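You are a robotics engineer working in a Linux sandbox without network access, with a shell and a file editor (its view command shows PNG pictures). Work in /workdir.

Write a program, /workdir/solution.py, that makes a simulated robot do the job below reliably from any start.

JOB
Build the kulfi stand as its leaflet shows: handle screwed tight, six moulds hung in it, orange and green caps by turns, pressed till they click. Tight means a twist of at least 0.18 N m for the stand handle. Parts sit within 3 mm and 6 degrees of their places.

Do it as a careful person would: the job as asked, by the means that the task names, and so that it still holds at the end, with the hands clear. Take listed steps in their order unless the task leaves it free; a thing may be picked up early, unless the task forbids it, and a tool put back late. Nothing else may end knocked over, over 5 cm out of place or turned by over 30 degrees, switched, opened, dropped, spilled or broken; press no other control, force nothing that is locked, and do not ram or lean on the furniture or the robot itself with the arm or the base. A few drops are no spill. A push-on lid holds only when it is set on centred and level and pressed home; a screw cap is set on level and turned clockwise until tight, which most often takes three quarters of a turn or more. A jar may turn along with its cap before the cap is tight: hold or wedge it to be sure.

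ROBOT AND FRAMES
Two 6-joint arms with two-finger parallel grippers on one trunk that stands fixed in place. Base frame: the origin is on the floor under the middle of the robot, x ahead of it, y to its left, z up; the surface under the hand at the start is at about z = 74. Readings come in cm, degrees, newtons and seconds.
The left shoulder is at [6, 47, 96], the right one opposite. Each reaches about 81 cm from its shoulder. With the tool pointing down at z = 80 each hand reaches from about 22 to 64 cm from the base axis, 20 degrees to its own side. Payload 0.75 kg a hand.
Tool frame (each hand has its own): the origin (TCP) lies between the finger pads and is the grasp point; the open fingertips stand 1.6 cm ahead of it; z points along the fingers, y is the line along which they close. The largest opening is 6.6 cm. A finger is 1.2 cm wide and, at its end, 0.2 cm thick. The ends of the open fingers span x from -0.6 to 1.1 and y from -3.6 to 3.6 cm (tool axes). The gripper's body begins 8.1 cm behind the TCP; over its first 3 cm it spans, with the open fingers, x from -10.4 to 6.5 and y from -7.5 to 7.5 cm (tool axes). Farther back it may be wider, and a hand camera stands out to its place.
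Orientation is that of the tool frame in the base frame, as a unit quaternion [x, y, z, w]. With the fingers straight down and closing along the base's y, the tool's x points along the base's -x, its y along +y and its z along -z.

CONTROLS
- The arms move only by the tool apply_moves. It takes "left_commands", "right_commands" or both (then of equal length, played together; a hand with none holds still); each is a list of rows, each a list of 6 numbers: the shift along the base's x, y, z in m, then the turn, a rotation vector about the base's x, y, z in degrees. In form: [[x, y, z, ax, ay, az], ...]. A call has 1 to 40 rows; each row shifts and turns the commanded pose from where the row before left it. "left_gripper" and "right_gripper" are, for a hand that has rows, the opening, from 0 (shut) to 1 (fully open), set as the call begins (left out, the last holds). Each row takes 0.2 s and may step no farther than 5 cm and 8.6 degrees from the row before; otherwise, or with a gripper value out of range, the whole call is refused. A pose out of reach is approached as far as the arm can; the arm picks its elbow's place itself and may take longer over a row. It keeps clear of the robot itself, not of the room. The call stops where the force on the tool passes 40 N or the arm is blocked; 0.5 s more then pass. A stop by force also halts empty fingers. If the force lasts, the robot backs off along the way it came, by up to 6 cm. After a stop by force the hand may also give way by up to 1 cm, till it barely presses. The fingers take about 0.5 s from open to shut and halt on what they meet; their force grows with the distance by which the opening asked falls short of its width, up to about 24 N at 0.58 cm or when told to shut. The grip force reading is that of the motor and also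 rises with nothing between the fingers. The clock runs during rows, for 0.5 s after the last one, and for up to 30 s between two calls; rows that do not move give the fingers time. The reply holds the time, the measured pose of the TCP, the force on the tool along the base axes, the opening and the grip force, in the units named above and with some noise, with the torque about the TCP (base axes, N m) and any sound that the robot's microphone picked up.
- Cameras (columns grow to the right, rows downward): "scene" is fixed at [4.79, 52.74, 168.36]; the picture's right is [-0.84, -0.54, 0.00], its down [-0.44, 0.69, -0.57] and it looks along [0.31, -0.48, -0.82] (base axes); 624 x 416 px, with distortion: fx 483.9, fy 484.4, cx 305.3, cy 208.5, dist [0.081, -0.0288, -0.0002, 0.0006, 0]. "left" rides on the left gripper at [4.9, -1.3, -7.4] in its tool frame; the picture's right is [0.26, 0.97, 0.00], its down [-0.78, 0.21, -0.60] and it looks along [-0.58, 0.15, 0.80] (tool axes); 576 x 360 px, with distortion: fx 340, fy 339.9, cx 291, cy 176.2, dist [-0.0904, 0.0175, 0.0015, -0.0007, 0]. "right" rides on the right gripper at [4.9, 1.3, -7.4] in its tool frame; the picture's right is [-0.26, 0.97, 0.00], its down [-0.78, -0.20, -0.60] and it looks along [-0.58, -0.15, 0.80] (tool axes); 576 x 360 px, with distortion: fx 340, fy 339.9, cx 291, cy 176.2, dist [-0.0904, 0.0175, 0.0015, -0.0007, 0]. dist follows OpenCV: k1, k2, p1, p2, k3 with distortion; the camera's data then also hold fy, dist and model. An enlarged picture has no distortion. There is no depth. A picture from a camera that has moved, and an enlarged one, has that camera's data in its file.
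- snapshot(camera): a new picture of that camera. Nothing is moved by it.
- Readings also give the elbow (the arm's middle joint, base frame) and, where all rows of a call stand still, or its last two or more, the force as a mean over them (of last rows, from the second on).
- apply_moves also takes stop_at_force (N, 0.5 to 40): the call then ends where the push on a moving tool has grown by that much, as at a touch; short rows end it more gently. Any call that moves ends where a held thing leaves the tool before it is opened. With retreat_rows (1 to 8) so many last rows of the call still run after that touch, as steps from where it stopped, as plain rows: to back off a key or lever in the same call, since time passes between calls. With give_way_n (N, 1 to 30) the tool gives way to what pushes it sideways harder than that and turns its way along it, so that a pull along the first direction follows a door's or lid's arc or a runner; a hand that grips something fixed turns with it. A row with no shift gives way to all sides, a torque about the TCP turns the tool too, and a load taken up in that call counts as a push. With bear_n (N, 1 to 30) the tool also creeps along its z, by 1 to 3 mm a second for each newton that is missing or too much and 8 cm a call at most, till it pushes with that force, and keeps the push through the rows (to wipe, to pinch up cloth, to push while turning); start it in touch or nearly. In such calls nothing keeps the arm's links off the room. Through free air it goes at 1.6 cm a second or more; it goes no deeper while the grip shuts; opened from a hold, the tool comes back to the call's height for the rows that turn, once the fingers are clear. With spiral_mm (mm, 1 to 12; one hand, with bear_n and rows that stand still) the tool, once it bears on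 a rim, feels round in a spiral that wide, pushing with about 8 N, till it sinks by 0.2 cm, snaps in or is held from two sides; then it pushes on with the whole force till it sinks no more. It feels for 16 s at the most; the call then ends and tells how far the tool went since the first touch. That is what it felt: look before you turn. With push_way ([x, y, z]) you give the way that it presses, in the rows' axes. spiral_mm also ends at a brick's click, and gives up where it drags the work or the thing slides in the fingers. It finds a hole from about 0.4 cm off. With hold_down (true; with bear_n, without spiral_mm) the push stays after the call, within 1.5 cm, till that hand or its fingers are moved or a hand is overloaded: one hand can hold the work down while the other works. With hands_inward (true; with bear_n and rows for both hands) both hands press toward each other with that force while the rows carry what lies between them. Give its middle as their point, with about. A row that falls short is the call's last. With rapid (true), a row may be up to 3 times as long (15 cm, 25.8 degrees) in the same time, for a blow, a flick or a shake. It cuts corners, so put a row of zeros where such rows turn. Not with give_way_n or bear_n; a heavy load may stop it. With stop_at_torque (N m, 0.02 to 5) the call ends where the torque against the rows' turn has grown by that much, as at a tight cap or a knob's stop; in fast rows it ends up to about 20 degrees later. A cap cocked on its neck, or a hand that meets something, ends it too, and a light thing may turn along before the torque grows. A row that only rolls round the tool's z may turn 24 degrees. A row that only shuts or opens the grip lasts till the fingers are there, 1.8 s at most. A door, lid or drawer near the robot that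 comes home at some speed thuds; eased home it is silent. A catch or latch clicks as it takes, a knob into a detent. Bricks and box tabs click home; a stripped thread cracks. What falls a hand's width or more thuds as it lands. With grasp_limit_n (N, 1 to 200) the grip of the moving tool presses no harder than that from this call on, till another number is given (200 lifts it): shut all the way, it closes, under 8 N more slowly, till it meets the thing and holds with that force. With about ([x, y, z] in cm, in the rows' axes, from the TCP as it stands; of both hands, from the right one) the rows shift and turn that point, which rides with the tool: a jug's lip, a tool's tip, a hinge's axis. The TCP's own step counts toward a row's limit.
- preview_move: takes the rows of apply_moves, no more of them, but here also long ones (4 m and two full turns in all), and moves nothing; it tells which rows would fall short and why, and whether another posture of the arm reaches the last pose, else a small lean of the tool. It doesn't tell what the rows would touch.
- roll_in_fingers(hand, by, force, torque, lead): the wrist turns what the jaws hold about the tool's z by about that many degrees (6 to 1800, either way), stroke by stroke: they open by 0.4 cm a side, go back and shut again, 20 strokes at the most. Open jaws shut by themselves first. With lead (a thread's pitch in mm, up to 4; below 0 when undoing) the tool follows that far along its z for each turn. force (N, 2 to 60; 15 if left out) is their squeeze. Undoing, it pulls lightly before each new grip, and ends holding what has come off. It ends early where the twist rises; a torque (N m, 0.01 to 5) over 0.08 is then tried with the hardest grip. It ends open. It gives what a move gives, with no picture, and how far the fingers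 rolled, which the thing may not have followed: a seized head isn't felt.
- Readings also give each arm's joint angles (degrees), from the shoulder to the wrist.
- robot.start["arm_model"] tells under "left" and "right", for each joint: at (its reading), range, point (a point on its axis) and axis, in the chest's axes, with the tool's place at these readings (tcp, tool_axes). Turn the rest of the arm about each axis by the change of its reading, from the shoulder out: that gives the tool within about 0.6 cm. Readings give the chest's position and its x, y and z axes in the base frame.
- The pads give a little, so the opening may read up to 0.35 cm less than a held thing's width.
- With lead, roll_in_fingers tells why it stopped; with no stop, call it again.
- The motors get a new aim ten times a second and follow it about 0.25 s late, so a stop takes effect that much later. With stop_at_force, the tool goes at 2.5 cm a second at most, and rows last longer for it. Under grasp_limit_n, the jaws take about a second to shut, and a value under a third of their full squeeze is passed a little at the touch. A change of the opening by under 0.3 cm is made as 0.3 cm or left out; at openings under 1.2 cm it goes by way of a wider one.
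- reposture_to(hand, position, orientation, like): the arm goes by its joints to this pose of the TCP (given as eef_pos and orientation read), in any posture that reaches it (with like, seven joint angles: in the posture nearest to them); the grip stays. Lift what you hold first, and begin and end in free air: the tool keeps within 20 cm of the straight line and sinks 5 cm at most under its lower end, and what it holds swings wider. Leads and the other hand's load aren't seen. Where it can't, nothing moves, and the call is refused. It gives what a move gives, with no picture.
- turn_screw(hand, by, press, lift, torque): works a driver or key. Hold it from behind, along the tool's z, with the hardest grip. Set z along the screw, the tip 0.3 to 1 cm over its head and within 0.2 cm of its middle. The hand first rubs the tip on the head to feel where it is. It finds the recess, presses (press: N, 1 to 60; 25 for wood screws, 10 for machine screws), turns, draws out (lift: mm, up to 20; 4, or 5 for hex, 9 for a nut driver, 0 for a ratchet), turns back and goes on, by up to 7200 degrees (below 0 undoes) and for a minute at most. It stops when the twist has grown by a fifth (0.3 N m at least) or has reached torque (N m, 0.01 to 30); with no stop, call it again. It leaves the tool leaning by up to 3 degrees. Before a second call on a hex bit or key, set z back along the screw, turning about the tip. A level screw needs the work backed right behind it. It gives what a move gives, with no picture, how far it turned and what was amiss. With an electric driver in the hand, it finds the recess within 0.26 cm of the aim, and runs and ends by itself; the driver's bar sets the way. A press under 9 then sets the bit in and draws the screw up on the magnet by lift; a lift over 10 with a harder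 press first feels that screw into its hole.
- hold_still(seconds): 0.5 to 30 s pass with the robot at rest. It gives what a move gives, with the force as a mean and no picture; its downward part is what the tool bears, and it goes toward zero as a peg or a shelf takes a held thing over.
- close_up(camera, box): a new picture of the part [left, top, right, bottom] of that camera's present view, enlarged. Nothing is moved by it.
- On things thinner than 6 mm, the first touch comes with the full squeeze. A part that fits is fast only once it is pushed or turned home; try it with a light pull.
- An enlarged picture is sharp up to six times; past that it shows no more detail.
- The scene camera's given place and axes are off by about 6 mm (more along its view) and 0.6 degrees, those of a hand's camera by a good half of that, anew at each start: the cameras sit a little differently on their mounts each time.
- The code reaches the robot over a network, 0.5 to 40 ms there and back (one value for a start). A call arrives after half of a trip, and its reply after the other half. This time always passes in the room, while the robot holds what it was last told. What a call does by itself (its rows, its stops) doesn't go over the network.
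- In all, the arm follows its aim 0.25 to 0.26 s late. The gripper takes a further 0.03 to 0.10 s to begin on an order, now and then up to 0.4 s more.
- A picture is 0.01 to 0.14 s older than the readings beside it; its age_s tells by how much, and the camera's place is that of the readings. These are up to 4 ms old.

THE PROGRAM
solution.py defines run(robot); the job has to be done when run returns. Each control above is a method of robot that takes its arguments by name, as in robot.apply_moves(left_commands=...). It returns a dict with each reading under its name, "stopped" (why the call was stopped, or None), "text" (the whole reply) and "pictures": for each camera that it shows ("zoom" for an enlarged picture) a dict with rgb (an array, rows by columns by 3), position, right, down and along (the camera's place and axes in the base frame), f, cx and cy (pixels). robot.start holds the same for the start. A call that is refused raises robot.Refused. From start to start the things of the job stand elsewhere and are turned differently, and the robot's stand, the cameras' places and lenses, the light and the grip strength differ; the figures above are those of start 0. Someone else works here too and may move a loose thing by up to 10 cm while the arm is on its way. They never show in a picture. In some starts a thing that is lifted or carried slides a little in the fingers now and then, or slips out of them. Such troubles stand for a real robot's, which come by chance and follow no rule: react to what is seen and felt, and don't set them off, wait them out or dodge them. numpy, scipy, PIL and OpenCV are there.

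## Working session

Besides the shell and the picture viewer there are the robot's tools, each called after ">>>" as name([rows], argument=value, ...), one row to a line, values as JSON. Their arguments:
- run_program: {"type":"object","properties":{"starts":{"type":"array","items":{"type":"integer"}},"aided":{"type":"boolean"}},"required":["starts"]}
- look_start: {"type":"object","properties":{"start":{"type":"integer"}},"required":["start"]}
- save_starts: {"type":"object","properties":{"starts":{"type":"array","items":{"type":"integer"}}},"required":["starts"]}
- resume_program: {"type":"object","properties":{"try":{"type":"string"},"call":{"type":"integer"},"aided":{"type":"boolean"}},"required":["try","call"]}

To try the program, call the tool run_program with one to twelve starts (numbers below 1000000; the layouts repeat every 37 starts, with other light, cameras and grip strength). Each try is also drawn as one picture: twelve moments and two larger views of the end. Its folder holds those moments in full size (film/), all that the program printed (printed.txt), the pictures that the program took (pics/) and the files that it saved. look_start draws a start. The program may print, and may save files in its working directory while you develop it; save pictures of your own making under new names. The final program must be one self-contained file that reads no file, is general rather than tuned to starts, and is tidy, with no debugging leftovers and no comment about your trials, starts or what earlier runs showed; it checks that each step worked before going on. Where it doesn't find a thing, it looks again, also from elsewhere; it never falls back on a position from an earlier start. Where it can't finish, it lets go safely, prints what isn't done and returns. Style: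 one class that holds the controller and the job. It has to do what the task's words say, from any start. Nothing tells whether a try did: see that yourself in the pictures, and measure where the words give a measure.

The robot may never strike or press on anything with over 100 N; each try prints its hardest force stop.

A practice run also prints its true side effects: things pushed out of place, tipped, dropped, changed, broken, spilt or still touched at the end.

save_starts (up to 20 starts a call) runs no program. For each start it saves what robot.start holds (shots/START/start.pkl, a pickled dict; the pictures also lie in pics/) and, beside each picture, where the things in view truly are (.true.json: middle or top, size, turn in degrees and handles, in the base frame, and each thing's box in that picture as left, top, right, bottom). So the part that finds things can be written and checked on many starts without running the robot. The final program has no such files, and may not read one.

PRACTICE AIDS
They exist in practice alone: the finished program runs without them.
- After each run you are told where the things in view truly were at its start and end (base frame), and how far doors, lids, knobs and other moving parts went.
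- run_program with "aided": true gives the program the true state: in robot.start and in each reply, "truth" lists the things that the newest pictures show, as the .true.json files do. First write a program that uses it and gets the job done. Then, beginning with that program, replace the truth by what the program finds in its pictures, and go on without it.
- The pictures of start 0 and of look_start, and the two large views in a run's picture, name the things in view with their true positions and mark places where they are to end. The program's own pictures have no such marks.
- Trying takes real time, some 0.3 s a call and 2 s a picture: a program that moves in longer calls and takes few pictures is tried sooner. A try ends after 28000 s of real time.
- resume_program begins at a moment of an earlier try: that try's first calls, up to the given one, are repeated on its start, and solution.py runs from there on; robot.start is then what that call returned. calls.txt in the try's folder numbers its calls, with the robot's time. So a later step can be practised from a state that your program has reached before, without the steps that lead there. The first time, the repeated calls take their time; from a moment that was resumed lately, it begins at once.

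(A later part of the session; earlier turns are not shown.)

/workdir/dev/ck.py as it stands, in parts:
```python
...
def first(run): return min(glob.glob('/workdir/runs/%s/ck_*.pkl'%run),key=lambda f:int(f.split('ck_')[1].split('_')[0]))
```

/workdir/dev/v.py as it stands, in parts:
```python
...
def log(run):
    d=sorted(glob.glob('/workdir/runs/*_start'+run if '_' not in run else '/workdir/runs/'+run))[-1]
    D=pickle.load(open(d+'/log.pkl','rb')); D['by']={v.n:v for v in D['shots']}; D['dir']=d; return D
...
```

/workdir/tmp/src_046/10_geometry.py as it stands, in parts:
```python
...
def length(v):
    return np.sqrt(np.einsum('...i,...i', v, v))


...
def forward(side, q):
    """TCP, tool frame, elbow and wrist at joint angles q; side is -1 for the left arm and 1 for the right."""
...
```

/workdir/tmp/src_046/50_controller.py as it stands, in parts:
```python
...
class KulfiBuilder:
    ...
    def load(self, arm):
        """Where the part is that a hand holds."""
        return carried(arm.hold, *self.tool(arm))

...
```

```bash
cd /workdir && grep -n "'disc'\|'sleeve'\|'foot'" src/20_shapes.py | head -20; grep -n "def follow" -A45 src/*.py | cut -d- -f3-
```

```text
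56:    'foot': turned_shape([(7.6, 0), (7.6, 0.45), (1, 0.8), (1, 1.2), (0.4, 1.2), (0.4, 10), (0.25, 10.2)]),
57:    'sleeve': turned_shape([(1, 0), (1, 5.8)], rings=[(0.5, 0), (0.5, 5.8)], colour='black',
59:    'disc': turned_shape([(8.8, 0), (8.8, DISC_PLATE), (1.2, DISC_PLATE), (1.2, 2)], rings=[(0.44, 2)],
74:    'foot': [(6.5, 0.5, 0), (8.5, 0.5, 0.3)],
75:    'sleeve': [(4.9, 0.6, 0), (5.0, 1.0, 0.3), (3.4, 0.9, 0.8)],
76:    'disc': [(1.45, 0.8, 0)],
82:    'sleeve': [(2.9, 1.1, 2), (4.2, 1.2, 2), (5.5, 1.1, 2)],
255:    return {'foot': [(TABLE + half, 0, [0])],
256:            'disc': [(BOARD_TOP + half, 0, np.arange(0, 60, 5))],
257:            'sleeve': [(ground + half, 0, [0]), (ground + 1, 90, np.arange(0, 180, 12))],
src/50_controller.py:97:    def follow(self, arm, path, speed=1.0, grip=None, touching=False, settle=0, push=0.0, **options):
        """Runs through joint waypoints, leading each joint by its play. False if the robot stopped early."""
        weight = (WEIGHTS.get(arm.held.kind, 0) if arm.held else 0) - push
        edges = joint_play(arm.q, weight) + arm.trim
        slack = (arm.q - arm.aim - edges[0]) / (edges[1] - edges[0])
        if touching or abs(path[-1] - arm.q).max() > 8:
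            slack = np.clip(slack, 0, 1)
        aims, last, run = [arm.aim], arm.q, np.zeros(6)
        for q in path:
            step = q - last
            run = np.where(step * run >= 0, run + step, step)
            slack = np.clip(slack - step / 0.25, np.minimum(slack, 0), np.maximum(slack, 1))
            edges = joint_play(q, weight) + arm.trim
            aims.append(q - edges[0] - slack * (edges[1] - edges[0]))
            last = q
        if not self.command(arm, aims, speed, grip, settle, **options):
            return False
        if not touching and weight < 2 and not arm.astray:
            miss = np.clip(arm.trim + arm.q - last, -0.5, 0.5) - arm.trim
            arm.trim += 0.5 * miss * [(run > 0.4) & (slack <= 0), (run < -0.4) & (slack >= 1)]
            arm.trim[1] = np.maximum(arm.trim[1], arm.trim[0] - 0.8 * np.ptp(joint_play(last), axis=0))
        return True

    def command(self, arm, aims, speed=1.0, grip=None, settle=0, **options):
        """Sends joint commands as rows of tool steps. False if the robot stopped early or can't follow them."""
        tcps, frames = forward(arm.side, np.array(aims))[:2]
        angles = np.maximum(length(turns_between(frames)), abs(np.diff(aims, axis=0))[:, 5])
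        counts = np.maximum(length(np.diff(tcps, axis=0)) / 4.3, angles / 8.0) / speed
        aims = np.concatenate([aims[:1], *(np.linspace(a, b, int(count) + 2)[1:]
                                           for a, b, count in zip(aims, aims[1:], counts)), *[aims[-1:]] * settle])
        tcps, frames = forward(arm.side, aims)[:2]
        rows = np.c_[np.diff(tcps, axis=0) / 100, turns_between(frames)]
        if grip is not None:
            arm.grip = grip
            options[arm.name + '_gripper'] = float(np.clip(grip / FULL_GAP, 0, 1))
        for first in range(0, len(rows), 40):
            batch = {arm.name + '_commands': rows[first:first + 40].tolist()}
            if rows.any() and 'fall short' in self.call('preview_move', **batch)['text']:
                return False
            reply = self.call('apply_moves', **batch, **options)
            if reply['stopped']:
                return False
            arm.aim = aims[min(first + 40, len(rows))]
            if 'out of reach' in reply['text'] or abs(arm.q - arm.aim).max() > 15:
                arm.aim, arm.astray = arm.q - joint_play(arm.q).mean(0), True
                self.reposture(arm, arm.aim)
```

```bash
cd /workdir && W=200 ./q 048 139 225 470 | grep -v "sight\|travel" | head -90; sed -n 52,72p src/20_shapes.py
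```

```text
[225 273s] measure_hold = disc[32.88 2.05 93.82] t0.6 s0.87 off[-0.32 0.35 0.32] tilt1
[225 273s] measure_stand = True
[231 278s] lower [33.03 1.75 83.14] = 0.03 F [0.6 1.3 0.2]
[233 280s] lower [33.03 1.75 82.74] = 0.19 F [0.6 1.2 0.4]
[234 280s] measure_hold = disc[33.14 1.88 83.98] t0.8 s0.91 off[-0.16 0.38 0.08] tilt1
[234 280s] sinks_over = True
[234 280s] slip_over = True
[236 281s] lower [33.14 1.87 81.99] = 0.10 F [-0.1 -1.1 2.]
[238 282s] lower [33.14 1.87 81.04] = 0.15 F [-1.5 -3.3 2.4]
[252 297s] measure_stand = True
[252 297s] check_seat = False
[252 297s] thread = False
[258 303s] measure_stand = True
[258 303s] > thread disc
[264 308s] measure_stand = True
[264 308s] check_seat = False
[264 308s] > fetch [disc[32.95 1.88 82.26] t0.6] [disc[32.99 1.39 80.85] t0.0]
[264 308s] plan_move = plan(0.21 visit(left lean-0 tilt1 az121 c0.11 o4.0) -> visit(left lean-0 tilt0 az120 c0.10 o4.0))
[264 308s] > take disc[32.95 1.88 82.26] t0.6 visit(left lean-0 tilt1 az121 c0.11 o4.0)
[268 312s] rate disc[32.94 1.92 82.32] t0.3 s0.90 r2.05 n171 [-0.26 0.42 0.32]
[271 314s] rate disc[32.94 1.93 82.31] t0.4 s0.90 r2.09 n333 [-0.26 0.43 0.31]
[280 320s] grip = True
[283 323s] measure_hold = disc[33.14 1.97 87.99] t0.6 s0.92 off[-0.26 0.47 0.39] tilt0
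[286 324s] measure_hold = disc[32.95 1.43 91.67] t0.2 s0.93 off[-0.25 0.43 0.37] tilt1
[286 324s] bring = visit(left lean-0 tilt0 az120 c0.11 o4.0)
[295 340s] measure_hold = disc[33.1 1.26 91.37] t0.5 s0.86 off[-0.1 0.26 0.07] tilt1
[295 340s] measure_stand = True
[301 346s] lower [32.98 1.97 83.41] = 0.69 F [-0.3 0.7 3.1]
[301 346s] sinks_over = False
[304 348s] measure_hold = disc[32.92 2. 93.13] t0.3 s0.93 off[-0.28 0.5 0.33] tilt0
[310 356s] measure_hold = disc[33.04 1.83 92.78] t0.3 s0.85 off[-0.16 0.33 -0.02] tilt0
[310 356s] measure_stand = True
[318 363s] lower [32.96 1.9 83.49] = 0.55 F [-1.1 2.6 3.6]
[320 364s] lower [32.96 1.9 83.09] = 0.93 F [-1.4 2.9 5.9]
[320 364s] sinks_over = False
[323 367s] measure_hold = disc[33.03 2. 93.54] t2.8 s0.90 off[-0.27 0.5 0.34] tilt3
[329 375s] measure_hold = disc[33.13 1.83 93.24] t2.9 s0.85 off[-0.17 0.33 0.04] tilt3
[329 375s] measure_stand = True
[337 381s] lower [33. 1.92 83.43] = 0.39 F [-0.3 0.9 1.2]
[339 382s] lower [33. 1.92 83.03] = 0.45 F [0.8 -1.2 2.1]
[340 382s] measure_hold = disc[32.99 1.88 84.47] t0.4 s0.94 off[-0.31 0.38 0.27] tilt0
[340 382s] sinks_over = True
[340 382s] slip_over = True
[342 384s] lower [33. 1.87 82.4] = 0.50 F [-1.6 3.6 2.4]
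[359 408s] measure_stand = True
[359 408s] check_seat = False
[359 408s] thread = False
[365 414s] measure_stand = True
[365 414s] > thread disc
[371 419s] measure_stand = True
[371 419s] check_seat = False
[371 419s] > fetch [disc[33.01 1.84 83.87] t0.4] [disc[32.92 1.85 82.31] t0.0]
[371 419s] plan_move = plan(0.21 visit(left lean-0 tilt0 az121 c0.10 o4.0) -> visit(left lean-0 tilt0 az120 c0.10 o4.0))
[371 419s] > take disc[33.01 1.84 83.87] t0.4 visit(left lean-0 tilt0 az121 c0.10 o4.0)
[375 428s] rate disc[33.03 1.86 83.89] t0.3 s0.92 r2.10 n172 [-0.27 0.36 0.29]
[378 429s] rate disc[33.01 1.87 83.89] t0.3 s0.91 r2.11 n336 [-0.29 0.37 0.29]
[383 433s] grip = True
[386 436s] measure_hold = disc[32.96 1.7 89.32] t0.4 s0.91 off[-0.24 0.4 0.32] tilt0
[389 438s] measure_hold = disc[32.78 1.82 93.13] t0.3 s0.93 off[-0.22 0.42 0.33] tilt0
[389 438s] bring = visit(left lean-1 tilt1 az120 c0.11 o4.0)
[395 450s] measure_hold = disc[32.94 1.69 92.93] t0.2 s0.85 off[-0.06 0.29 0.13] tilt0
[395 450s] measure_stand = True
[403 457s] lower [32.98 1.93 83.4] = 0.31 F [1.4 -1.1 0.]
[405 458s] lower [32.98 1.93 83.] = 0.43 F [0.1 -0.1 1.4]
[406 458s] measure_hold = disc[33. 1.85 84.45] t0.6 s0.93 off[-0.3 0.35 0.35] tilt0
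[406 458s] sinks_over = True
[406 458s] slip_over = True
[408 459s] lower [33.01 1.82 82.36] = 0.54 F [-1.6 3.1 7.3]
[423 478s] measure_stand = True
[423 478s] check_seat = False
[423 478s] thread = False
[429 485s] measure_stand = True
[429 485s] > thread disc
[435 492s] rate disc[32.98 1.8 83.88] t0.5 s0.89 r2.09 n609 [-0.32 0.3 0.28]
[441 497s] measure_stand = True
[441 497s] check_seat = False
[441 497s] > fetch [disc[33.01 1.82 83.88] t0.5] [disc[32.94 1.81 82.42] t0.0]
[441 497s] plan_move = plan(0.21 visit(left lean-0 tilt0 az121 c0.11 o4.0) -> visit(left lean-0 tilt0 az120 c0.10 o4.0))
[441 497s] > take disc[33.01 1.82 83.88] t0.5 visit(left lean-0 tilt0 az121 c0.11 o4.0)
[445 502s] rate disc[32.99 1.83 83.9] t0.4 s0.91 r2.08 n172 [-0.31 0.33 0.3]
[448 503s] rate disc[32.99 1.84 83.89] t0.4 s0.91 r2.11 n334 [-0.31 0.34 0.29]
[457 510s] grip = True
[460 512s] measure_hold = disc[32.99 1.96 89.5] t0.6 s0.90 off[-0.31 0.46 0.3] tilt0
[463 514s] measure_hold = disc[32.96 1.8 93.62] t0.6 s0.92 off[-0.24 0.5 0.32] tilt1
[463 514s] bring = visit(left lean-0 tilt0 az120 c0.10 o4.0)


CAPS = ('orange cap', 'green cap')
SHAPES = {
    'foot': turned_shape([(7.6, 0), (7.6, 0.45), (1, 0.8), (1, 1.2), (0.4, 1.2), (0.4, 10), (0.25, 10.2)]),
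    'sleeve': turned_shape([(1, 0), (1, 5.8)], rings=[(0.5, 0), (0.5, 5.8)], colour='black',
                           tinted=np.outer(np.linspace(0.6, 5.2, 6), UP)),
    'disc': turned_shape([(8.8, 0), (8.8, DISC_PLATE), (1.2, DISC_PLATE), (1.2, 2)], rings=[(0.44, 2)],
                         holes=[(hole + DISC_PLATE * UP, HOLE_RADIUS) for hole in DISC_HOLES]),
    'handle': turned_shape([(1.08, 0), (1.08, 1.4), (0.78, 1.4), (0.78, 5.8), (1.46, 6.45), (1.46, 8), (1.08, 8.4)],
                           rings=[(0.5, 0)], colour='black', tinted=np.outer(np.linspace(0.6, 7.8, 8), UP)),
    'mould': turned_shape([(0.8, 0), (1.86, 5.3), (2.1, 5.6), (2.1, 8.0), (2.03, 8.6)], rings=[(1.85, 8.6)],
                          recess=[(1.78, 8.0), (1.85, 8.6)], colour='steel',
                          tinted=np.outer(np.linspace(1.5, 7.5, 7), UP)),
    'orange cap': cap_shape('orange'),
    'green cap': cap_shape('green'),
    'fingertip': turned_shape([(0.02, 0), (0.02, 0.1)]),
    'cap board': flat_shape([rectangle((-BOARD[0], BOARD[0]), (-BOARD[1], BOARD[1]), 0)]),
    'rack': rack_shape(),
    'table edge': flat_shape([np.array([-20 * Y, 20 * Y])]),
}
```

```bash
cd /workdir && cat dev/tr.py; ls runs/048_start139 | head -30; grep -n "def nested" -A12 src/*.py | cut -d- -f3-; grep -n "def nests" -A16 src/*.py | cut -d- -f3-
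```

```text
"""tr.py RUN a b NAME: true place of things in pictures a..b"""
from v import *
D=log(sys.argv[1]); last=None
for v in D['shots']:
    if int(sys.argv[2])<=v.n<=int(sys.argv[3]):
        s=[(t['name'][-8:],t['centre'],t.get('yaw'),t.get('tilt')) for t in v.truth if 'centre' in t and any(k in t['name'] for k in sys.argv[4:])]
        if s and s!=last: print(v.n,s); last=s
calls.txt
ck_1042_press.pkl
ck_1098_press.pkl
ck_1157_press.pkl
ck_1216_press.pkl
ck_125_sleeve.pkl
ck_1269_press.pkl
ck_1315_press.pkl
ck_1365_end.pkl
ck_1376_end.pkl
ck_197_disc.pkl
ck_258_disc.pkl
ck_365_disc.pkl
ck_429_disc.pkl
ck_504_disc.pkl
ck_624_disc.pkl
ck_648_handle.pkl
ck_698_screw.pkl
ck_781_hang.pkl
ck_825_hang.pkl
ck_865_hang.pkl
ck_911_hang.pkl
ck_952_hang.pkl
ck_98_stand.pkl
ck_996_hang.pkl
film
film.png
log.pkl
pics
printed.txt
src/55_world.py:61:    def nested(self, part):
        return tilt_of(part) < 35 and any(length(nest + part.shape.height / 2 * UP - middle_of(part)) < 1.2
                                          for nest in self.nests(part.kind))

    def part_named(self, kind):
        return next(part for part in self.parts if part.kind == kind)

    def fitted(self, *kinds):
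        return [part for part in self.parts if part.kind in kinds and part.place == 'fitted']

    def unfitted(self, *kinds):
        return [part for part in self.parts if part.kind in kinds and part.place != 'fitted']

src/55_world.py:52:    def nests(self, kind):
        """The origins at which a kind of part may stand in a hole, on the rod or on a mould."""
        if kind == 'mould':
            return list(self.holes() - HANG * UP)
        if kind in CAPS:
            return [top_of(mould) - CAP_DEPTH * UP for mould in self.fitted('mould')]
        feet = self.fitted('foot') if kind in ROD_SEATS else []
        return [point_on(foot, ROD_SEATS[kind] + up) for foot in feet for up in (0, 1, 2)]

    def nested(self, part):
        return tilt_of(part) < 35 and any(length(nest + part.shape.height / 2 * UP - middle_of(part)) < 1.2
                                          for nest in self.nests(part.kind))

    def part_named(self, kind):
        return next(part for part in self.parts if part.kind == kind)

    def fitted(self, *kinds):
```

```bash
cd /workdir/dev && python3 - <<'E'
from v import *
D=log('048_start139')
for v in D['shots']:
    if 340<=v.n<=365:
        for t in v.truth:
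            if any(k in t['name'] for k in ('disc','foot','base','stand')): print(v.n,{k:t[k] for k in t if k not in('box',)})
        break
E
python3 tr.py 048_start139 230 650 disc foot | cut -c1-200 | head -50
```

```text
340 {'name': 'kulfi stand foot', 'centre': [33.2, 1.5, 79.1], 'size': [15.2, 15.2, 10.2], 'yaw': -45.0, 'tilt': 0, 'foot_top_z': [74.0, 84.2]}
340 {'name': 'holed disc', 'centre': [33.3, 1.5, 84.2], 'size': [17.6, 17.6, 2.0], 'yaw': 46.0, 'tilt': 0, 'foot_top_z': [83.1, 85.2]}
340 {'name': 'stand handle', 'centre': [32.4, 30.9, 75.9], 'size': [2.9, 2.9, 8.4], 'yaw': -161.0, 'tilt': 80, 'foot_top_z': [73.7, 78.0]}
234 [('and foot', [33.2, 1.5, 79.1], -45.0, 0), ('led disc', [33.3, 1.5, 83.9], 45.0, 1)]
244 [('and foot', [33.2, 1.5, 79.1], -45.0, 0), ('led disc', [33.2, 1.5, 82.0], 45.0, 0)]
283 [('and foot', [33.2, 1.5, 79.1], -45.0, 0), ('led disc', [33.4, 1.5, 87.6], 46.0, 0)]
286 [('and foot', [33.2, 1.5, 79.1], -45.0, 0), ('led disc', [33.2, 1.0, 91.3], 45.0, 1)]
304 [('and foot', [33.2, 1.5, 79.1], -45.0, 0), ('led disc', [33.2, 1.5, 92.8], 45.0, 0)]
323 [('and foot', [33.2, 1.5, 79.1], -45.0, 0), ('led disc', [33.3, 1.5, 93.2], 46.0, 3)]
340 [('and foot', [33.2, 1.5, 79.1], -45.0, 0), ('led disc', [33.3, 1.5, 84.2], 46.0, 0)]
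348 [('and foot', [33.2, 1.5, 79.1], -45.0, 0), ('led disc', [33.3, 1.5, 83.6], 46.0, 0)]
386 [('and foot', [33.2, 1.5, 79.1], -45.0, 0), ('led disc', [33.2, 1.3, 89.0], 45.0, 0)]
389 [('and foot', [33.2, 1.5, 79.1], -45.0, 0), ('led disc', [33.0, 1.4, 92.8], 45.0, 0)]
406 [('and foot', [33.2, 1.5, 79.1], -45.0, 0), ('led disc', [33.3, 1.5, 84.1], 45.0, 0)]
414 [('and foot', [33.2, 1.5, 79.1], -45.0, 0), ('led disc', [33.3, 1.5, 83.6], 45.0, 0)]
460 [('and foot', [33.2, 1.5, 79.1], -45.0, 0), ('led disc', [33.3, 1.5, 89.2], 45.0, 0)]
463 [('and foot', [33.2, 1.5, 79.1], -45.0, 0), ('led disc', [33.2, 1.3, 93.3], 45.0, 1)]
480 [('and foot', [33.2, 1.5, 79.1], -45.0, 0), ('led disc', [33.3, 1.4, 84.0], 45.0, 0)]
488 [('and foot', [33.2, 1.5, 79.1], -45.0, 0), ('led disc', [33.3, 1.4, 83.6], 45.0, 0)]
543 [('and foot', [33.2, 1.5, 79.1], -45.0, 0), ('led disc', [33.3, 1.4, 89.2], 45.0, 0)]
546 [('and foot', [33.2, 1.5, 79.1], -45.0, 0), ('led disc', [33.1, 1.1, 92.1], 45.0, 1)]
564 [('and foot', [33.2, 1.5, 79.1], -45.0, 0), ('led disc', [33.2, 1.5, 83.9], 45.0, 0)]
572 [('and foot', [33.2, 1.5, 79.1], -45.0, 0), ('led disc', [33.2, 1.5, 82.0], 45.0, 0)]
```

```bash
cd /workdir && cat dev/x11.py | head -50; sed -n 1,200p dev/full.py
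```

```text
class Inject(Full):
    def once(s,key):
        seen=vars(s).setdefault('done_once',set()); new=key not in seen; seen.add(key)
        if new: s.say('INJECT',key)
        return new
    def call(s,control,**kw):
        r=super().call(control,**kw)
        if len(s.fitted(*CAPS)) in (0,4): s.heard=''
        return r
    def press_home(s,arm,seat):
        if len(s.fitted(*CAPS))==2 and s.once('nopress'): s.skip=1; return 'snap' in s.heard
        s.skip=0; return super().press_home(arm,seat)
    def press_from_above(s,*a): return False if s.skip else super().press_from_above(*a)
    def enters_hole(s,arm,goal):
        n=len(s.fitted('mould'))
        if n in (1,3) and goal.origin[2]>75.5 and s.once('aim%d'%n):
            out=unit((goal.origin-s.rod_tip())*[1,1,0]); goal=changed(goal,origin=goal.origin+(1.5*out if n==1 else 1.4*np.cross(UP,out)))
        return super().enters_hole(arm,goal)
def experiment(d):
    d.__class__=Inject; d.last_ck=0
    if d.restore():
        d.say('assemble =',d.assemble()); [d.travel(a,HOME) for a in d.arms]
    else: d.build()
    d.say('VERDICT',verdict(d))
def short(t): return '%s %s tilt%s z%s'%(t.get('name'),t['centre'],t['tilt'],t.get('foot_top_z'))
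def verdict(d):
    T={}
    for v in d.shots[-4:]:
        for t in v.truth:
            if 'centre' in t: T[t['name'],tuple(np.round(np.array(t['centre'])/1.0)) if 'cap' in t['name'] or 'mould' in t['name'] else 0]=t
    if not T: return 'unaided'
    T=list(T.values()); get=lambda k:[t for t in T if k in t['name']]
    if not get('foot'): return 'no foot'
    c=np.array(get('foot')[0]['centre']); z=get('foot')[0]['foot_top_z'][0]; out=[]
    for k,h,r in (('sleeve',1.2,0),('disc',7,0),('handle',9,0),('mould',1.8,6.2),(' cap',9.2,6.2)):
        ok=[t for t in get(k) if abs(length((t['centre']-c)[:2])-r)<.3 and abs(t['foot_top_z'][0]-z-h)<.15 and t['tilt']<4]
        out.append('%s%d'%(k.strip()[0],len(ok)))
    return ' '.join(out)+' '+''.join(t['name'][0] for t in sorted(ok,key=lambda t:bearing(t['centre']-c)))
class Full(Dev):
    def locate(s,p):
        ok=super().locate(p); s.lost=getattr(s,'lost',0)+(not ok)
        if s.lost>1: raise RuntimeError('lost for good: '+p.kind)
        return ok
    def steps_left(s):
        steps=super().steps_left()
        if s.n>s.last_ck+3 and not any(a.held for a in s.arms): s.last_ck=s.n; s.checkpoint(steps[0].words.split()[0 if 'rod' not in steps[0].words else 2] if steps else 'end'); s.save()
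        return steps
    def lower(s,arm,*a,**kw):
        r=KulfiBuilder.lower(s,arm,*a,**kw); s.say('lower',a[0],kw.get('push',''),'=',r,'F',arm.force); return r
    def take_stock(s):
        super().take_stock(); s.say('stock',' '.join('%s:%s'%(p.kind,p.place) for p in s.parts if p.place!='loose'))
def experiment(d):
    d.__class__=Full; d.last_ck=0
    if d.restore():
        d.say('assemble =',d.assemble()); [d.travel(a,HOME) for a in d.arms]
    else: d.build()
    d.say('VERDICT',verdict(d))
```

```bash
cd /workdir && W=190 ./q 048 132 195 420 | grep -v "travel\|measure_stand = True\|sinks_over" | head -64
```

```text
[196 236s] measure_hold = sleeve[43.18 -8.74 89.85] t3.5 s0.88 off[0.38 0.16 0.05] tilt4
[202 246s] resync right
[203 246s] measure_hold = sleeve[43.13 -8.53 89.97] t4.5 s0.90 off[0.33 0.37 0.07] tilt4
[209 251s] lower [43.41 -8.61 83.1] = 0.03 F [1.8 -3. 0.9]
[211 252s] lower [43.41 -8.61 82.7] = 0.22 F [0.1 0.5 4.1]
[212 252s] measure_hold = sleeve[43.52 -8.6 85.82] t1.0 s0.92 off[0.52 0.1 0.02] tilt1
[212 252s] slip_over = True
[214 254s] lower [43.49 -8.57 81.82] = 0.16 F [-0.1 0.2 2.6]
[216 255s] lower [43.49 -8.57 80.72] = 0.15 F [0.8 -2.4 1.8]
[218 257s] lower [43.49 -8.57 79.61] = 0.14 F [1.2 -2.2 1.5]
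[220 258s] lower [43.49 -8.57 78.51] = -0.01 F [-2.5 2.5 1.6]
[222 260s] lower [43.49 -8.57 77.41] = 0.14 F [0.4 -1.2 1.9]
[224 261s] lower [43.49 -8.57 76.3] = -0.02 F [0.5 0.1 2.2]
[226 263s] lower [43.49 -8.57 75.2] = 0.13 F [-1.2 1.2 2.3]
[240 278s] check_seat = True
[240 278s] thread = True
[240 278s] > thread disc
[240 278s] > fetch [disc[64.64 -34.2 75.9] t0.5] [disc[43.43 -8.45 82.08] t0.0]
[240 278s] plan_move = plan(0.65 visit(right lean-10 tilt10 az-165 c0.35 o4.0) -> visit(right lean-10 tilt10 az-135 c0.18 o4.0))
[240 278s] > take disc[64.64 -34.2 75.9] t0.5 visit(right lean-10 tilt10 az-165 c0.35 o4.0)
[244 287s] rate disc[64.66 -34.23 75.99] t0.5 s0.86 r1.96 n173 [0.76 0.47 0.19]
[247 289s] rate disc[64.67 -34.22 75.99] t0.5 s0.87 r2.02 n322 [0.77 0.48 0.19]
[258 297s] grip = True
[261 299s] measure_hold = disc[64.53 -34.2 80.63] t0.3 s0.82 off[0.73 0.5 0.13] tilt0
[264 303s] measure_hold = disc[43.32 -8.56 92.86] t0.2 s0.90 off[0.42 0.34 0.06] tilt0
[264 303s] bring = visit(right lean-10 tilt10 az-135 c0.18 o4.0)
[271 316s] measure_hold = disc[43.34 -8.74 92.84] t0.3 s0.82 off[0.44 0.16 0.04] tilt0
[281 324s] lower [43.42 -8.32 83.12] = 1.08 F [-2.3 -4. 14.8]
[284 326s] measure_hold = disc[43.32 -8.47 93.11] t1.3 s0.86 off[0.42 0.33 0.01] tilt1
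[290 335s] measure_hold = disc[43.36 -8.61 93.11] t1.0 s0.81 off[0.46 0.19 0.01] tilt1
[304 345s] lower [43.41 -8.36 83.08] = 0.75 F [-2.8 -5. 4.3]
[307 347s] measure_hold = disc[43.15 -8.4 92.74] t0.4 s0.88 off[0.35 0.4 0.04] tilt1
[313 356s] measure_hold = disc[43.15 -8.6 92.74] t0.2 s0.80 off[0.35 0.2 0.04] tilt1
[323 363s] lower [43.42 -8.32 83.08] = 1.10 F [-1.8 -3. 14.3]
[326 366s] measure_hold = disc[43.1 -8.25 92.98] t0.5 s0.88 off[0.4 0.35 -0.02] tilt1
[332 375s] measure_hold = disc[43.11 -8.47 93.01] t0.2 s0.76 off[0.41 0.13 0.01] tilt1
[346 384s] lower [43.53 -8.33 83.04] = 0.78 F [-3.2 -4.8 6.9]
[349 387s] measure_hold = disc[43.57 -8.75 92.79] t0.8 s0.88 off[0.37 0.35 -0.01] tilt1
[355 395s] measure_hold = disc[43.6 -8.94 92.81] t0.5 s0.78 off[0.4 0.16 0.01] tilt1
[365 403s] lower [43.29 -8.21 83.05] = 1.21 F [-3. -2.7 8.5]
[368 405s] measure_hold = disc[43.19 -8.4 92.8] t0.7 s0.89 off[0.39 0.4 0.] tilt1
[371 407s] resync left
[375 414s] measure_hold = disc[43.19 -8.62 92.8] t0.4 s0.79 off[0.39 0.18 -0.] tilt1
[387 423s] lower [43.35 -8.45 83.07] = 1.19 F [-2.5 -3.5 11.3]
[390 426s] measure_hold = disc[43.05 -8.51 92.9] t0.4 s0.90 off[0.35 0.39 0.] tilt1
[396 435s] measure_hold = disc[43.03 -8.69 93.] t0.3 s0.79 off[0.33 0.11 -0.] tilt1
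[404 442s] lower [43.49 -8.22 82.99] = 0.75 F [-5.7 -5.9 13.]
[407 445s] measure_hold = disc[43.44 -8.45 92.99] t0.3 s0.88 off[0.34 0.35 -0.01] tilt1
[413 453s] measure_hold = disc[43.46 -8.64 92.98] t0.1 s0.80 off[0.36 0.16 -0.02] tilt1
```

```bash
cd /workdir && W=120 ./q 048 132 405 720 | grep "lower\|slip_over\|bring\|thread" | head -40;  W=120 ./q 048 132 405 720 | grep -B2 "sinks_over = True" | head; cd dev; python3 tr.py 048_start132 260 720 foot | head; cat t53.py
```

```text
[421 460s] lower [43.26 -8.3 83.1] = 0.71 F [-0.4 -1.1 2.1]
[438 478s] lower [43.41 -8.54 83.06] = 0.79 F [-4.2 -4.1 4.4]
[441 481s] slip_over = False
[441 481s] thread = False
[447 490s] > thread disc
[453 496s] bring = visit(right lean-12 tilt12 az-135 c0.19 o4.0)
[475 519s] lower [43.34 -8.36 83.08] = 0.77 F [0.2 -0.5 2.9]
[492 538s] lower [43.38 -8.38 83.04] = 1.15 F [-2.7 -3. 14.2]
[513 560s] lower [43.33 -8.39 83.02] = 1.20 F [-4.8 -1.9 14.8]
[538 583s] lower [43.47 -8.42 83.06] = 1.21 F [-3.9 -2.6 6.8]
[559 604s] lower [43.24 -8.28 83.06] = 1.18 F [-3.9 -5.6 15.6]
[581 625s] lower [43.29 -8.51 83.07] = 0.73 F [-0.1 0.4 4.6]
[600 644s] lower [43.45 -8.3 83.05] = 1.19 F [-3.9 -2.7 14.8]
[617 660s] lower [43.21 -8.41 83.05] = 0.75 F [0.2 -0.9 5.7]
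[638 680s] lower [43.42 -8.54 83.08] = 1.15 F [-3.6 -3.9 14.7]
[641 683s] slip_over = False
[641 683s] thread = False
[653 699s] bring = visit(right lean-18 tilt18 az-165 c0.25 o4.0)
[661 704s] lower [62.96 -32.48 74.65] = 0.77 F [-2.1 0.4 -1.2]
[667 708s] > thread disc
[686 723s] bring = visit(right lean-10 tilt10 az-135 c0.17 o4.0)
[700 742s] lower [43.35 -8.4 83.08] = 0.37 F [0.6 1.2 0.7]
[702 743s] lower [43.35 -8.4 82.68] = 0.34 F [-4.1 -4.2 -0.9]
[703 743s] slip_over = True
[705 745s] lower [43.33 -8.43 82.] = 0.62 F [-2.9 -3.8 10.4]
[702 743s] lower [43.35 -8.4 82.68] = 0.34 F [-4.1 -4.2 -0.9]
[703 743s] measure_hold = disc[43.34 -8.44 84.03] t0.2 s0.90 off[0.44 0.36 0.03] tilt1
[703 743s] sinks_over = True
261 [('and foot', [43.0, -8.8, 79.1], -50.0, 0)]
284 [('and foot', [43.0, -8.7, 79.1], -50.0, 0)]
424 [('and foot', [43.0, -8.8, 79.1], -50.0, 0)]
584 [('and foot', [42.9, -8.8, 79.1], -50.0, 0)]
import re,glob,numpy as np
num=lambda s:np.array([float(x) for x in s.split()])
for f in sorted(glob.glob('/workdir/runs/0[34]*_start*/printed.txt')):
    if f.split('/')[3][:3] not in('047','048'): continue
    on=False; out=[]; low=[]; arm=''
    for l in open(f):
        if '> thread disc' in l: on=True
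        if '> thread handle' in l: break
        if not on: continue
        m=re.search(r'bring = visit\((\w)\w+ lean(\S+) tilt(\d+) az(\S+)',l)
        if m: out.append('|%s az%s'%(m[1],m[4]))
        m=re.search(r'measure_hold = disc\[(.*?)\] t(\S+) .*tilt(\S+)',l)
        if m: tilt=m[3]
        m=re.search(r'lower \[(.*?)\] += (\S+)',l)
        if m: low.append(m[2]); t0=tilt if len(low)==1 else t0
        if 'sinks_over' in l: out.append(('E' if 'True' in l else 'x')+(low[0][:4] if low else '')+'t'+t0); low=[]
        if 'bring' in l: low=[]
    if len(out)>2: print(f.split('/')[3],' '.join(out))
```

```bash
cd /workdir/dev && sed -n 1,60p v.py | head -40; grep -n "def call" -A25 harness.py | head -60; ls | tr '\n' ' '
```

```text
# v.py RUN_or_START n n ... : pictures with the model drawn in (suffix r = raw)
from off import *
import os
def log(run):
    d=sorted(glob.glob('/workdir/runs/*_start'+run if '_' not in run else '/workdir/runs/'+run))[-1]
    D=pickle.load(open(d+'/log.pkl','rb')); D['by']={v.n:v for v in D['shots']}; D['dir']=d; return D
def shot(D,n):
    v=D['by'][n]
    if v.rgb.ndim<3: v.rgb=cv2.imdecode(v.rgb,cv2.IMREAD_COLOR)
    return v
def overlay(v,parts,z=1):
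    im=cv2.resize(v.rgb[...,::-1],None,fx=z,fy=z,interpolation=cv2.INTER_CUBIC)
    for p in parts:
        if ((middle_of(p)-v.eye)@v.frame[:,2])>3: draw(v,outline(p,v.eye,.35)[0],im,(255,0,255) if getattr(p,'place','')=='held' else (255,0,0),z)
    return im
if __name__=='__main__':
    if os.path.exists('/workdir/tmp/a.png'): os.remove('/workdir/tmp/a.png')
    D=log(sys.argv[1]); ims=[]
    for a in sys.argv[2:]:
        v=shot(D,int(a.rstrip('r'))); z=(1 if len(sys.argv)>4 else 1.5)*576/v.rgb.shape[1] if len(sys.argv)>3 else 1152/v.rgb.shape[1]
        im=overlay(v,[] if a[-1]=='r' else [thing(k,o,f,place=p) for k,o,f,p in v.model if p not in('hand','lost')],z); cv2.putText(im,a,(5,20),0,.6,(0,255,0),2); ims.append(im)
    mont(ims,'/workdir/tmp/a.png',1 if len(ims)==1 else 2 if len(ims)<=4 else 3)
29:    def call(s,control,**kw):
30-        r=super().call(control,**kw); s.n+=1; s.now=r.get('time_s',s.now)
31-        s.calls.append(dict(n=s.n,control=control,kw={k:v for k,v in kw.items() if 'commands' not in k},reply={k:v for k,v in r.items() if k not in('pictures','truth')},aims=[a.aim.copy() for a in s.arms],qs=[a.q.copy() for a in s.arms]))
32-        if r.get('truth') and r.get('pictures'): s.latest=r['truth']
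33-        if control=='preview_move':
34-            if 'fall short' in r['text']: s.say('PREVIEW',r['text'][:200])
35-            return r
36-        if 'out of reach' in r['text']: s.say('SHORT',[l for l in r['text'].split('\n') if 'out of reach' in l][0])
37-        if r.get('stopped'): s.say('STOPPED',control,r['stopped'])
38-        if control=='reposture_to' and s.n>10: s.say('resync',kw['hand'])
39-        if s.n>s.limit or time.process_time()>1300: raise RuntimeError('too many calls or cpu')
40-        ex=[l for l in r['text'].split('\n') if l.strip() and l.split(':')[0] not in r and control not in('snapshot','close_up') and 'allow' not in l and not l.startswith('Moved')]
41-        if ex: s.say('TEXT',control,ex)
42-        if r.get('heard'): s.say('HEARD',r['heard'])
43-        return r
44-    def say(s,*a): print('[%d %.0fs]'%(s.n,s.now)+' '*s.depth,*[brief(x) for x in a],flush=True)
45-    def tru(s,p):
46-        T=[t for t in s.latest if 'centre' in t and p.kind in t['name']]
47-        return min(T,key=lambda t:length(middle_of(p)-t['centre'])) if T else dict(centre=[np.nan]*3,tilt=np.nan,yaw=np.nan)
48-    def off(s,p): t=s.tru(p); return 'off%s tilt%s'%(middle_of(p)-t['centre'],t['tilt'])
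49-    def picture(s,arm,zoom=None):
50-        v=super().picture(arm,zoom); v.n=s.n; v.truth=s.latest
51-        w=slim(v); w.model=[(p.kind,p.origin.copy(),p.frame.copy(),p.place) for p in s.parts]+[(a.held.kind,*[getattr(carried(a.hold,*s.tool(a)),k) for k in('origin','frame')],'held') for a in s.arms if a.held]
52-        s.shots.append(w); return v
53-    def rate(s,guess,views,replaces=None,scale=1):
54-        f=KulfiBuilder.rate(s,guess,views,replaces,scale); T=[t for v in views for t in getattr(v,'truth',[]) if 'centre' in t and f.kind in t['name']]
a0.py a1.py a10.py a2.py a3.py a4.py a5.py a6.py a7.py a8.py a9.py ba0.py build.py c.py ck.py e1.py e2.py e3.py e4.py e5.py ed.py fin.py full.py harness.py kin0.py lint.py mont.py off.py show.py sim.py sim0.py t0.py t1.py t10.py t11.py t12.py t13.py t14.py t15.py t16.py t17.py t18.py t19.py t2.py t20.py t21.py t22.py t23.py t24.py t25.py t26.py t27.py t28.py t29.py t3.py t30.py t31.py t32.py t33.py t34.py t35.py t36.py t37.py t38.py t39.py t4.py t40.py t41.py t42.py t43.py t44.py t45.py t46.py t47.py t48.py t49.py t5.py t50.py t51.py t52.py t53.py t54.py t6.py t7.py t8.py t9.py tr.py v.py vis0.py x1.py x10.py x11.py x2.py x3.py x4.py x5.py x6.py x7.py x8.py x9.py xbase.py 
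```

```bash
cd /workdir/dev && cat > t55.py <<'E'
"""t55.py RUN a b: held part's origin after each move, relative to the next 'lower' aim"""
from v import *
import re
D=log(sys.argv[1]); a,b=map(int,sys.argv[2:4])
num=lambda s:np.array([float(x) for x in s.split()])
L=[(int(m[1]),num(m[2]),float(m[3])) for m in re.finditer(r'\[(\d+) \d+s\] +lower \[(.*?)\] += (\S+)',open(D['dir']+'/printed.txt').read()) if a<=int(m[1])<=b]
C={c['n']:c for c in D['calls']}; prev=0
for n,aim,res in L:
    if n-prev<=2: prev=n; continue
    prev=n
    v=max((v for v in D['shots'] if v.n<n),key=lambda v:v.n)
    k,o,f,_=[m for m in v.model if m[3]=='held'][0]
    i=min((0,1),key=lambda i:length(np.array(C[max(m for m in C if m<=v.n and C[m]['control']=='apply_moves')]['reply'][('left','right')[i]+'_eef_pos'])-o)); side=(1,-1)[i]
    t,F=forward(side,C[v.n]['qs'][i])[:2]; h=(o-t)@F
    out=[]
    for m in range(v.n+1,n+1):
        if C[m]['control']=='apply_moves':
            t,F=forward(side,C[m]['qs'][i])[:2]; p=t+F@h-aim; out.append('(%.2f %.2f %.1f)'%tuple(p))
    print(n,aim[:2],res,' '.join(out[-5:]))
E
python3 t55.py 048_start132 270 702
```

```text
281 [43.42 -8.32] 1.08 (-0.10 -0.72 2.6) (-0.53 -0.45 1.3) (-0.32 -0.52 1.6) (-0.31 -0.50 1.1) (-0.13 -0.61 1.4)
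304 [43.41 -8.36] 0.75 (-0.28 -0.17 1.8) (-0.46 -0.17 1.6) (-0.18 -0.41 2.2) (-0.31 -0.27 1.4) (-0.22 -0.33 1.2)
323 [43.42 -8.32] 1.1 (-0.08 -0.28 2.4) (-0.31 -0.15 1.4) (-0.13 -0.27 1.8) (-0.14 -0.20 1.1) (-0.05 -0.25 1.3)
346 [43.53 -8.33] 0.78 (-0.30 0.20 1.7) (-0.01 -0.01 2.0) (-0.29 0.23 1.6) (-0.39 0.33 1.0) (-0.35 0.03 1.0)
365 [43.29 -8.21] 1.21 (-0.26 -1.55 2.4) (-0.18 -1.17 1.9) (-0.24 -1.10 1.7) (-0.36 -0.98 1.4) (-0.08 -1.35 1.7)
387 [43.35 -8.45] 1.19 (-0.26 -0.09 1.6) (-0.61 0.26 1.2) (-0.12 0.06 1.8) (0.03 0.03 1.5) (0.11 -0.11 1.6)
404 [43.49 -8.22] 0.75 (0.10 -0.73 2.4) (-0.21 -0.56 1.7) (-0.26 -0.50 1.1) (-0.20 -0.51 0.9)
421 [43.26 -8.3 ] 0.71 (-0.30 -0.45 2.5) (-0.24 -0.37 1.7) (-0.13 -0.15 1.3) (0.11 -0.29 0.9)
438 [43.41 -8.54] 0.79 (0.09 0.07 2.4) (-0.23 0.31 1.5) (-0.27 0.29 1.1) (-0.14 0.16 1.0)
475 [43.34 -8.36] 0.77 (-0.32 -0.44 2.3) (-0.04 -0.63 2.5) (-0.22 -0.36 1.7) (-0.32 -0.19 1.0) (-0.04 -0.40 0.8)
492 [43.38 -8.38] 1.15 (-0.04 -0.51 2.8) (-0.18 -0.48 1.9) (-0.24 -0.43 1.4) (-0.12 -0.52 1.6)
513 [43.33 -8.39] 1.2 (-0.52 -0.30 2.3) (-0.51 -0.07 1.9) (-0.37 -0.48 2.3) (-0.41 -0.53 1.8) (-0.33 -0.61 2.0)
538 [43.47 -8.42] 1.21 (-0.52 -0.62 1.6) (0.11 -0.75 1.9) (-0.43 -0.84 1.8) (-0.62 -0.83 1.3) (-0.34 -1.09 1.5)
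559 [43.24 -8.28] 1.18 (-0.46 -0.99 1.8) (-0.33 -0.57 1.2) (-0.20 -0.86 1.7) (-0.16 -0.89 1.3) (0.07 -0.88 1.3)
581 [43.29 -8.51] 0.73 (-0.55 0.40 1.7) (-0.25 0.05 1.9) (-0.22 0.15 2.0) (-0.24 0.33 1.3) (-0.13 0.20 1.1)
600 [43.45 -8.3 ] 1.19 (-0.04 -0.61 2.5) (-0.25 -0.33 1.6) (-0.29 -0.62 1.9) (-0.33 -0.57 1.3) (-0.14 -0.70 1.5)
617 [43.21 -8.41] 0.75 (0.06 -0.20 2.5) (-0.21 -0.11 2.0) (-0.28 -0.01 1.4) (-0.09 -0.15 1.2)
638 [43.42 -8.54] 1.15 (-0.14 0.42 1.6) (-0.54 0.37 1.5) (-0.28 0.36 1.5) (-0.30 0.36 1.1) (-0.22 0.14 1.4)
661 [ 62.96 -32.48] 0.77 (0.26 -0.17 3.0) (-0.30 -0.04 1.9) (-0.38 -0.19 2.1) (-0.23 -0.32 1.2)
700 [43.35 -8.4 ] 0.37 (-0.35 -0.83 1.8) (-0.21 -0.85 1.6) (-0.21 -0.80 1.0) (-0.26 -0.71 0.4)
```

```bash
cd /workdir && sed -n 1,96p src/50_controller.py; grep -n "def joint_play" -A22 src/10_geometry.py | cut -d- -f2-
```

```text
# ---------------------------------------------------------------- controller and job

SURVEY = (    # point looked at (x, y to the arm's own side), distance, azimuth to the middle, lean, roll
    ((58, 36), 44, 15, 40, 20), ((56, 4), 42, 45, 42, 0), ((54, 34), 48, -5, 30, -40), ((45, 30), 41, 55, 15, 30),
    ((50, 22), 45, 25, 30, -70), ((50, 12), 48, 55, 30, -40), ((38, 44), 46, 35, 10, -60), ((30, 40), 48, 45, 15, -40),
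    ((54, 16), 40, 72, 45, 0), ((44, 8), 46, 40, 20, 25), ((34, 4), 46, 60, 15, 50), ((54, 22), 40, -22, 45, 0),
    ((52, 22), 45, 25, 30, 70), ((44, 38), 46, 35, 15, 80), ((52, 44), 48, -40, 0, 70))
PARTS = {'foot': 1, 'disc': 1, 'orange cap': 3, 'green cap': 3, 'handle': 1, 'sleeve': 1, 'mould': 6}
# A part at rest is 'doubtful', 'loose', 'confirmed' or 'fitted'. A lost one is missing once it was sought in vain.
UNPLACED = ('hand', 'lost', 'missing')
SECOND_LOOK = {'loose': 'doubtful', 'confirmed': 'doubtful', 'missing': 'lost'}
# The share of its outline that has to show for a part to count as found.
SURE = {'foot': 0.62, 'disc': 0.42, 'handle': 0.45, 'sleeve': 0.55, 'mould': 0.44, **dict.fromkeys(CAPS, 0.55)}
# Where a dropped part may have come to rest: against something, or on a cap, the rack or the disc.
FALLS = ((fallen_poses, 0), (rest_poses, 1.6), (rest_poses, 6), (rest_poses, 7.2), (fallen_poses, 6.4))
LYING_TILTS = {'sleeve': 90, 'handle': 86.5, 'mould': 79, **dict.fromkeys(CAPS, 90)}
# The shifts of aim with which a part is tried on a tip, one after the other.
PECKS = np.r_[np.zeros((3, 3)), 0.15 * heading(np.array([0.0, 120, 240, 60, 180, 300]))]
ENTRY = ((1.1, 0.68), (1.5, 0.85))                         # depth of a try over a tip, and how far it may fall short
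ROD_SEATS = {'sleeve': 1.2, 'disc': 7.0, 'handle': 9.0}    # above the foot's underside
LIFTS = {'mould': 7.5, 'sleeve': 11, 'disc': 5.5}          # what takes a part out of its hole or off the rod
WEIGHTS = {'foot': 3.0, 'disc': 3.0, 'mould': 1.0}         # newtons that the hand bears; the foot is only slid
LEAST_ROOM = {False: 0.12, True: -0.05}                    # for the hand at a grasp, usually and in an awkward corner
DETOUR_COST, MOST_COST = 3.0, {False: 20.0, True: 28.0}    # of a regrasp, and of a whole plan
HANG = 5.6                                                 # how far a mould's tip hangs below the top of its hole
THREAD, STROKE, TIGHT = 0.5, 145, 0.18                     # the handle's way down, the wrist's turn each way, N m
CAP_DEPTH, HARDEST_PRESS = 1.2, 33                         # how far a cap goes over its mould, newtons
ASTRAY = 4.0                                               # how far the mould board may end from its place


class KulfiBuilder:
    """Drives both arms, keeps a model of what is on the table, and does the job."""

    def __init__(self, robot):
        self.robot = robot
        self.arms = [Record(name=name, side=side, errors=np.zeros(15), held=None, hold=None, trim=np.zeros((2, 6)))
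                     for name, side in (('left', -1), ('right', 1))]
        self.left, self.right = self.arms
        self.note(robot.start)
        for arm in self.arms:
            arm.aim, arm.grip, arm.astray = arm.q.copy(), arm.gap, True
        self.parts, self.views, self.lenses = [], [], {}
        self.rack = self.cap_board = self.table_edge = None
        self.scenery, self.leaflet = np.zeros((0, 3)), []
        self.chance = np.random.default_rng(0)
        self.said, self.heard, self.tight, self.failures = '', '', False, 0

    # ------------------------------------------------------------ readings and calibrated poses

    def note(self, reply):
        self.reply = reply
        for arm in self.arms:
            frame = Rotation.from_quat(reply[arm.name + '_orientation']).as_matrix()
            arm.q = inverse(arm.side, np.array(reply[arm.name + '_eef_pos'], float), frame)
            joints = np.delete(reply[arm.name + '_joint angles'], 2)
            if abs(arm.q - joints).max() > 3:
                arm.q = joints
            arm.gap = reply[arm.name + '_finger_gap']
            arm.force, arm.torque = (np.array(reply[arm.name + name]) for name in ('_contact_force', '_ft_torque'))

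    def call(self, control, **arguments):
        reply = getattr(self.robot, control)(**arguments)
        if 'left_eef_pos' in reply:
            self.note(reply)
        self.said = reply['text']
        self.heard += str(reply.get('heard', ''))
        for arm in self.arms if reply['stopped'] else ():    # a stop resets the commands of both arms
            arm.aim, arm.astray = arm.q.copy(), True
        return reply

    def other(self, arm):
        return self.right if arm is self.left else self.left

    def links(self, arm, q=None):
        """True TCP, tool frame, elbow and wrist at the present or given readings."""
        tcp, frame, elbow, wrist = forward(arm.side, (arm.q if q is None else q) + arm.errors[:6])
        return tcp + arm.errors[6:9], frame, elbow + arm.errors[6:9], wrist + arm.errors[6:9]

    def tool(self, arm, q=None):
        return self.links(arm, q)[:2]

    def load(self, arm):
        """Where the part is that a hand holds."""
        return carried(arm.hold, *self.tool(arm))

    def joints_for(self, arm, tcp, frame):
        return inverse(arm.side, tcp - arm.errors[6:9], frame) - arm.errors[:6]

    def arm_bodies(self, arm):
        """Gripper and forearm as convex bodies where they are now."""
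        tcp, frame, elbow, wrist = self.links(arm)
        return ([placed(body, tcp, frame) for body in gripper(arm.side, round(arm.gap * 10))]
                + [placed(FOREARM_BODY, elbow, frame_along(unit(wrist - elbow)))])

    # ------------------------------------------------------------ moving

216:def joint_play(q, weight=0.0):
    """The edges of the band in which each joint's reading trails its command, with a weight in the hand."""
    tcp, _, elbow, wrist = forward(1, q)
    lever = length((0.75 * wrist + 0.25 * tcp - shoulder(1))[:2])
    torques = weight / 100 * np.array([0, length((tcp - shoulder(1))[:2]), length((tcp - elbow)[:2]), 0, 0, 0])
    middle = np.array([0, 0.034 * lever - 0.25, 0.42, 0, 0, 0]) + [0, 0.35, 0.22, 0, 0, 0] * torques
    half = np.array([0.15, 0.3 + 0.015 * lever, 0.35, 0.2, 0.22, 0.2]) + 0.1 * np.maximum(torques, 0)
    return middle + [-half, half]


def lens_place(side):
    return np.array([4.9, 1.3 * side, -7.4])


@lru_cache(None)
def gripper(side, gap_mm):
    """The gripper as convex bodies in the tool frame, the two fingers first."""
    half = gap_mm / 20
    fingers = [[(x, way * y, z) for z, left, right, thickness in FINGER_SECTIONS
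                for x in (left, right) for y in (half, half + thickness)] for way in (1, -1)]
    rail = box((-2.2, 2.2), (-7.6, 7.6), (-8, -10.5))
    camera = box((2, 6.5), (1.3 * side - 2, 1.3 * side + 2), (-7.9, -11))
    bracket = np.r_[box((-10.6, -6), (-3.2, 3.2), (-8.3, -13)), box((-12, -2), (-3.2, 3.2), (-11, -15))]
```

```bash
cd /workdir/dev && sed -i 's/side=(1,-1)\[i\]/side=(-1,1)[i]/; s/out\[-5:\]/out/' t55.py && python3 - <<'E'
s=open('t55.py').read()
s=s.replace("C={c","import ck\nE=[a.errors for a in ck.load(ck.first(sys.argv[1])).arms]\ndef fw(i,q):\n    t,F=forward((-1,1)[i],q+E[i][:6])[:2]; return t+E[i][6:9],F\nC={c")
s=s.replace("forward(side,C[v.n]['qs'][i])[:2]","fw(i,C[v.n]['qs'][i])").replace("forward(side,C[m]['qs'][i])[:2]","fw(i,C[m]['qs'][i])")
open('t55.py','w').write(s)
E
python3 t55.py 048_start132 270 702
```

```text
281 [43.42 -8.32] 1.08 (0.11 0.21 2.2) (-0.13 -0.06 1.3) (-0.04 0.02 1.5) (-0.03 -0.01 1.1) (0.12 0.10 1.1)
304 [43.41 -8.36] 0.75 (0.12 0.20 2.2) (-0.01 0.18 1.7) (0.08 -0.09 1.5) (-0.12 -0.08 1.4) (0.19 0.16 1.8) (0.09 0.01 1.1) (0.13 0.07 0.8)
323 [43.42 -8.32] 1.1 (0.26 0.08 2.2) (-0.11 -0.04 1.4) (0.09 0.08 1.6) (0.08 0.01 1.1) (0.15 0.05 1.1)
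346 [43.53 -8.33] 0.78 (0.23 0.30 2.2) (0.14 -0.06 1.6) (-0.04 -0.05 1.7) (0.21 0.17 1.7) (-0.01 -0.08 1.6) (-0.04 -0.18 1.2) (0.01 0.12 0.8)
365 [43.29 -8.21] 1.21 (-0.01 0.43 2.0) (0.21 0.05 1.6) (-0.03 -0.02 1.5) (-0.15 -0.14 1.3) (0.10 0.23 1.2)
387 [43.35 -8.45] 1.19 (0.32 0.16 2.3) (0.12 0.12 1.5) (-0.25 -0.22 1.2) (0.16 -0.02 1.6) (0.27 0.00 1.3) (0.30 0.15 1.2)
404 [43.49 -8.22] 0.75 (0.38 0.23 2.2) (0.02 0.07 1.6) (-0.04 0.01 1.1) (0.06 0.01 0.9)
421 [43.26 -8.3 ] 0.71 (-0.08 0.12 2.2) (0.01 0.04 1.5) (0.09 -0.19 1.2) (0.30 -0.06 0.7)
438 [43.41 -8.54] 0.79 (0.37 0.21 2.2) (0.06 -0.03 1.4) (0.01 -0.02 1.0) (0.15 0.12 0.8)
475 [43.34 -8.36] 0.77 (0.06 0.03 2.2) (-0.18 -0.10 1.2) (0.26 0.06 1.4) (0.01 0.12 2.2) (0.24 0.30 2.3) (-0.02 0.04 1.7) (-0.16 -0.13 1.2) (0.13 0.07 0.8)
492 [43.38 -8.38] 1.15 (0.14 0.16 2.4) (0.11 0.12 1.6) (0.04 0.08 1.2) (0.18 0.16 1.2)
513 [43.33 -8.39] 1.2 (0.39 0.22 2.4) (-0.08 0.00 1.7) (-0.11 -0.24 1.5) (0.03 0.18 1.7) (-0.05 0.23 1.3) (0.10 0.30 1.3)
538 [43.47 -8.42] 1.21 (0.28 0.20 2.3) (-0.04 0.15 1.6) (-0.14 -0.08 1.3) (-0.11 -0.09 1.6) (0.33 0.04 1.7) (-0.10 0.13 1.7) (-0.31 0.12 1.2) (0.00 0.37 1.2)
559 [43.24 -8.28] 1.18 (0.23 0.16 2.3) (-0.12 0.18 1.6) (-0.09 -0.25 1.3) (0.09 0.04 1.5) (0.13 0.07 1.2) (0.27 0.06 1.2)
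581 [43.29 -8.51] 0.73 (0.28 0.01 2.3) (-0.14 -0.12 1.5) (0.08 0.23 1.5) (0.12 0.13 1.7) (0.08 -0.06 1.1) (0.22 0.07 0.7)
600 [43.45 -8.3 ] 1.19 (0.20 0.16 2.1) (-0.06 -0.12 1.5) (0.10 0.17 1.7) (0.05 0.12 1.2) (0.27 0.24 1.2)
617 [43.21 -8.41] 0.75 (0.21 0.12 2.1) (0.12 0.02 1.7) (0.04 -0.07 1.2) (0.19 0.05 0.8)
638 [43.42 -8.54] 1.15 (0.15 0.09 2.1) (0.17 -0.07 1.5) (-0.14 -0.01 1.5) (0.10 -0.01 1.5) (0.03 -0.01 1.1) (0.17 0.20 1.2)
661 [ 62.96 -32.48] 0.77 (0.37 0.01 2.6) (-0.29 -0.10 2.0) (-0.08 0.04 2.1) (0.27 0.14 0.8)
700 [43.35 -8.4 ] 0.37 (-0.16 0.04 1.8) (-0.01 0.06 1.5) (-0.02 0.01 1.1) (-0.04 -0.08 0.4)
```

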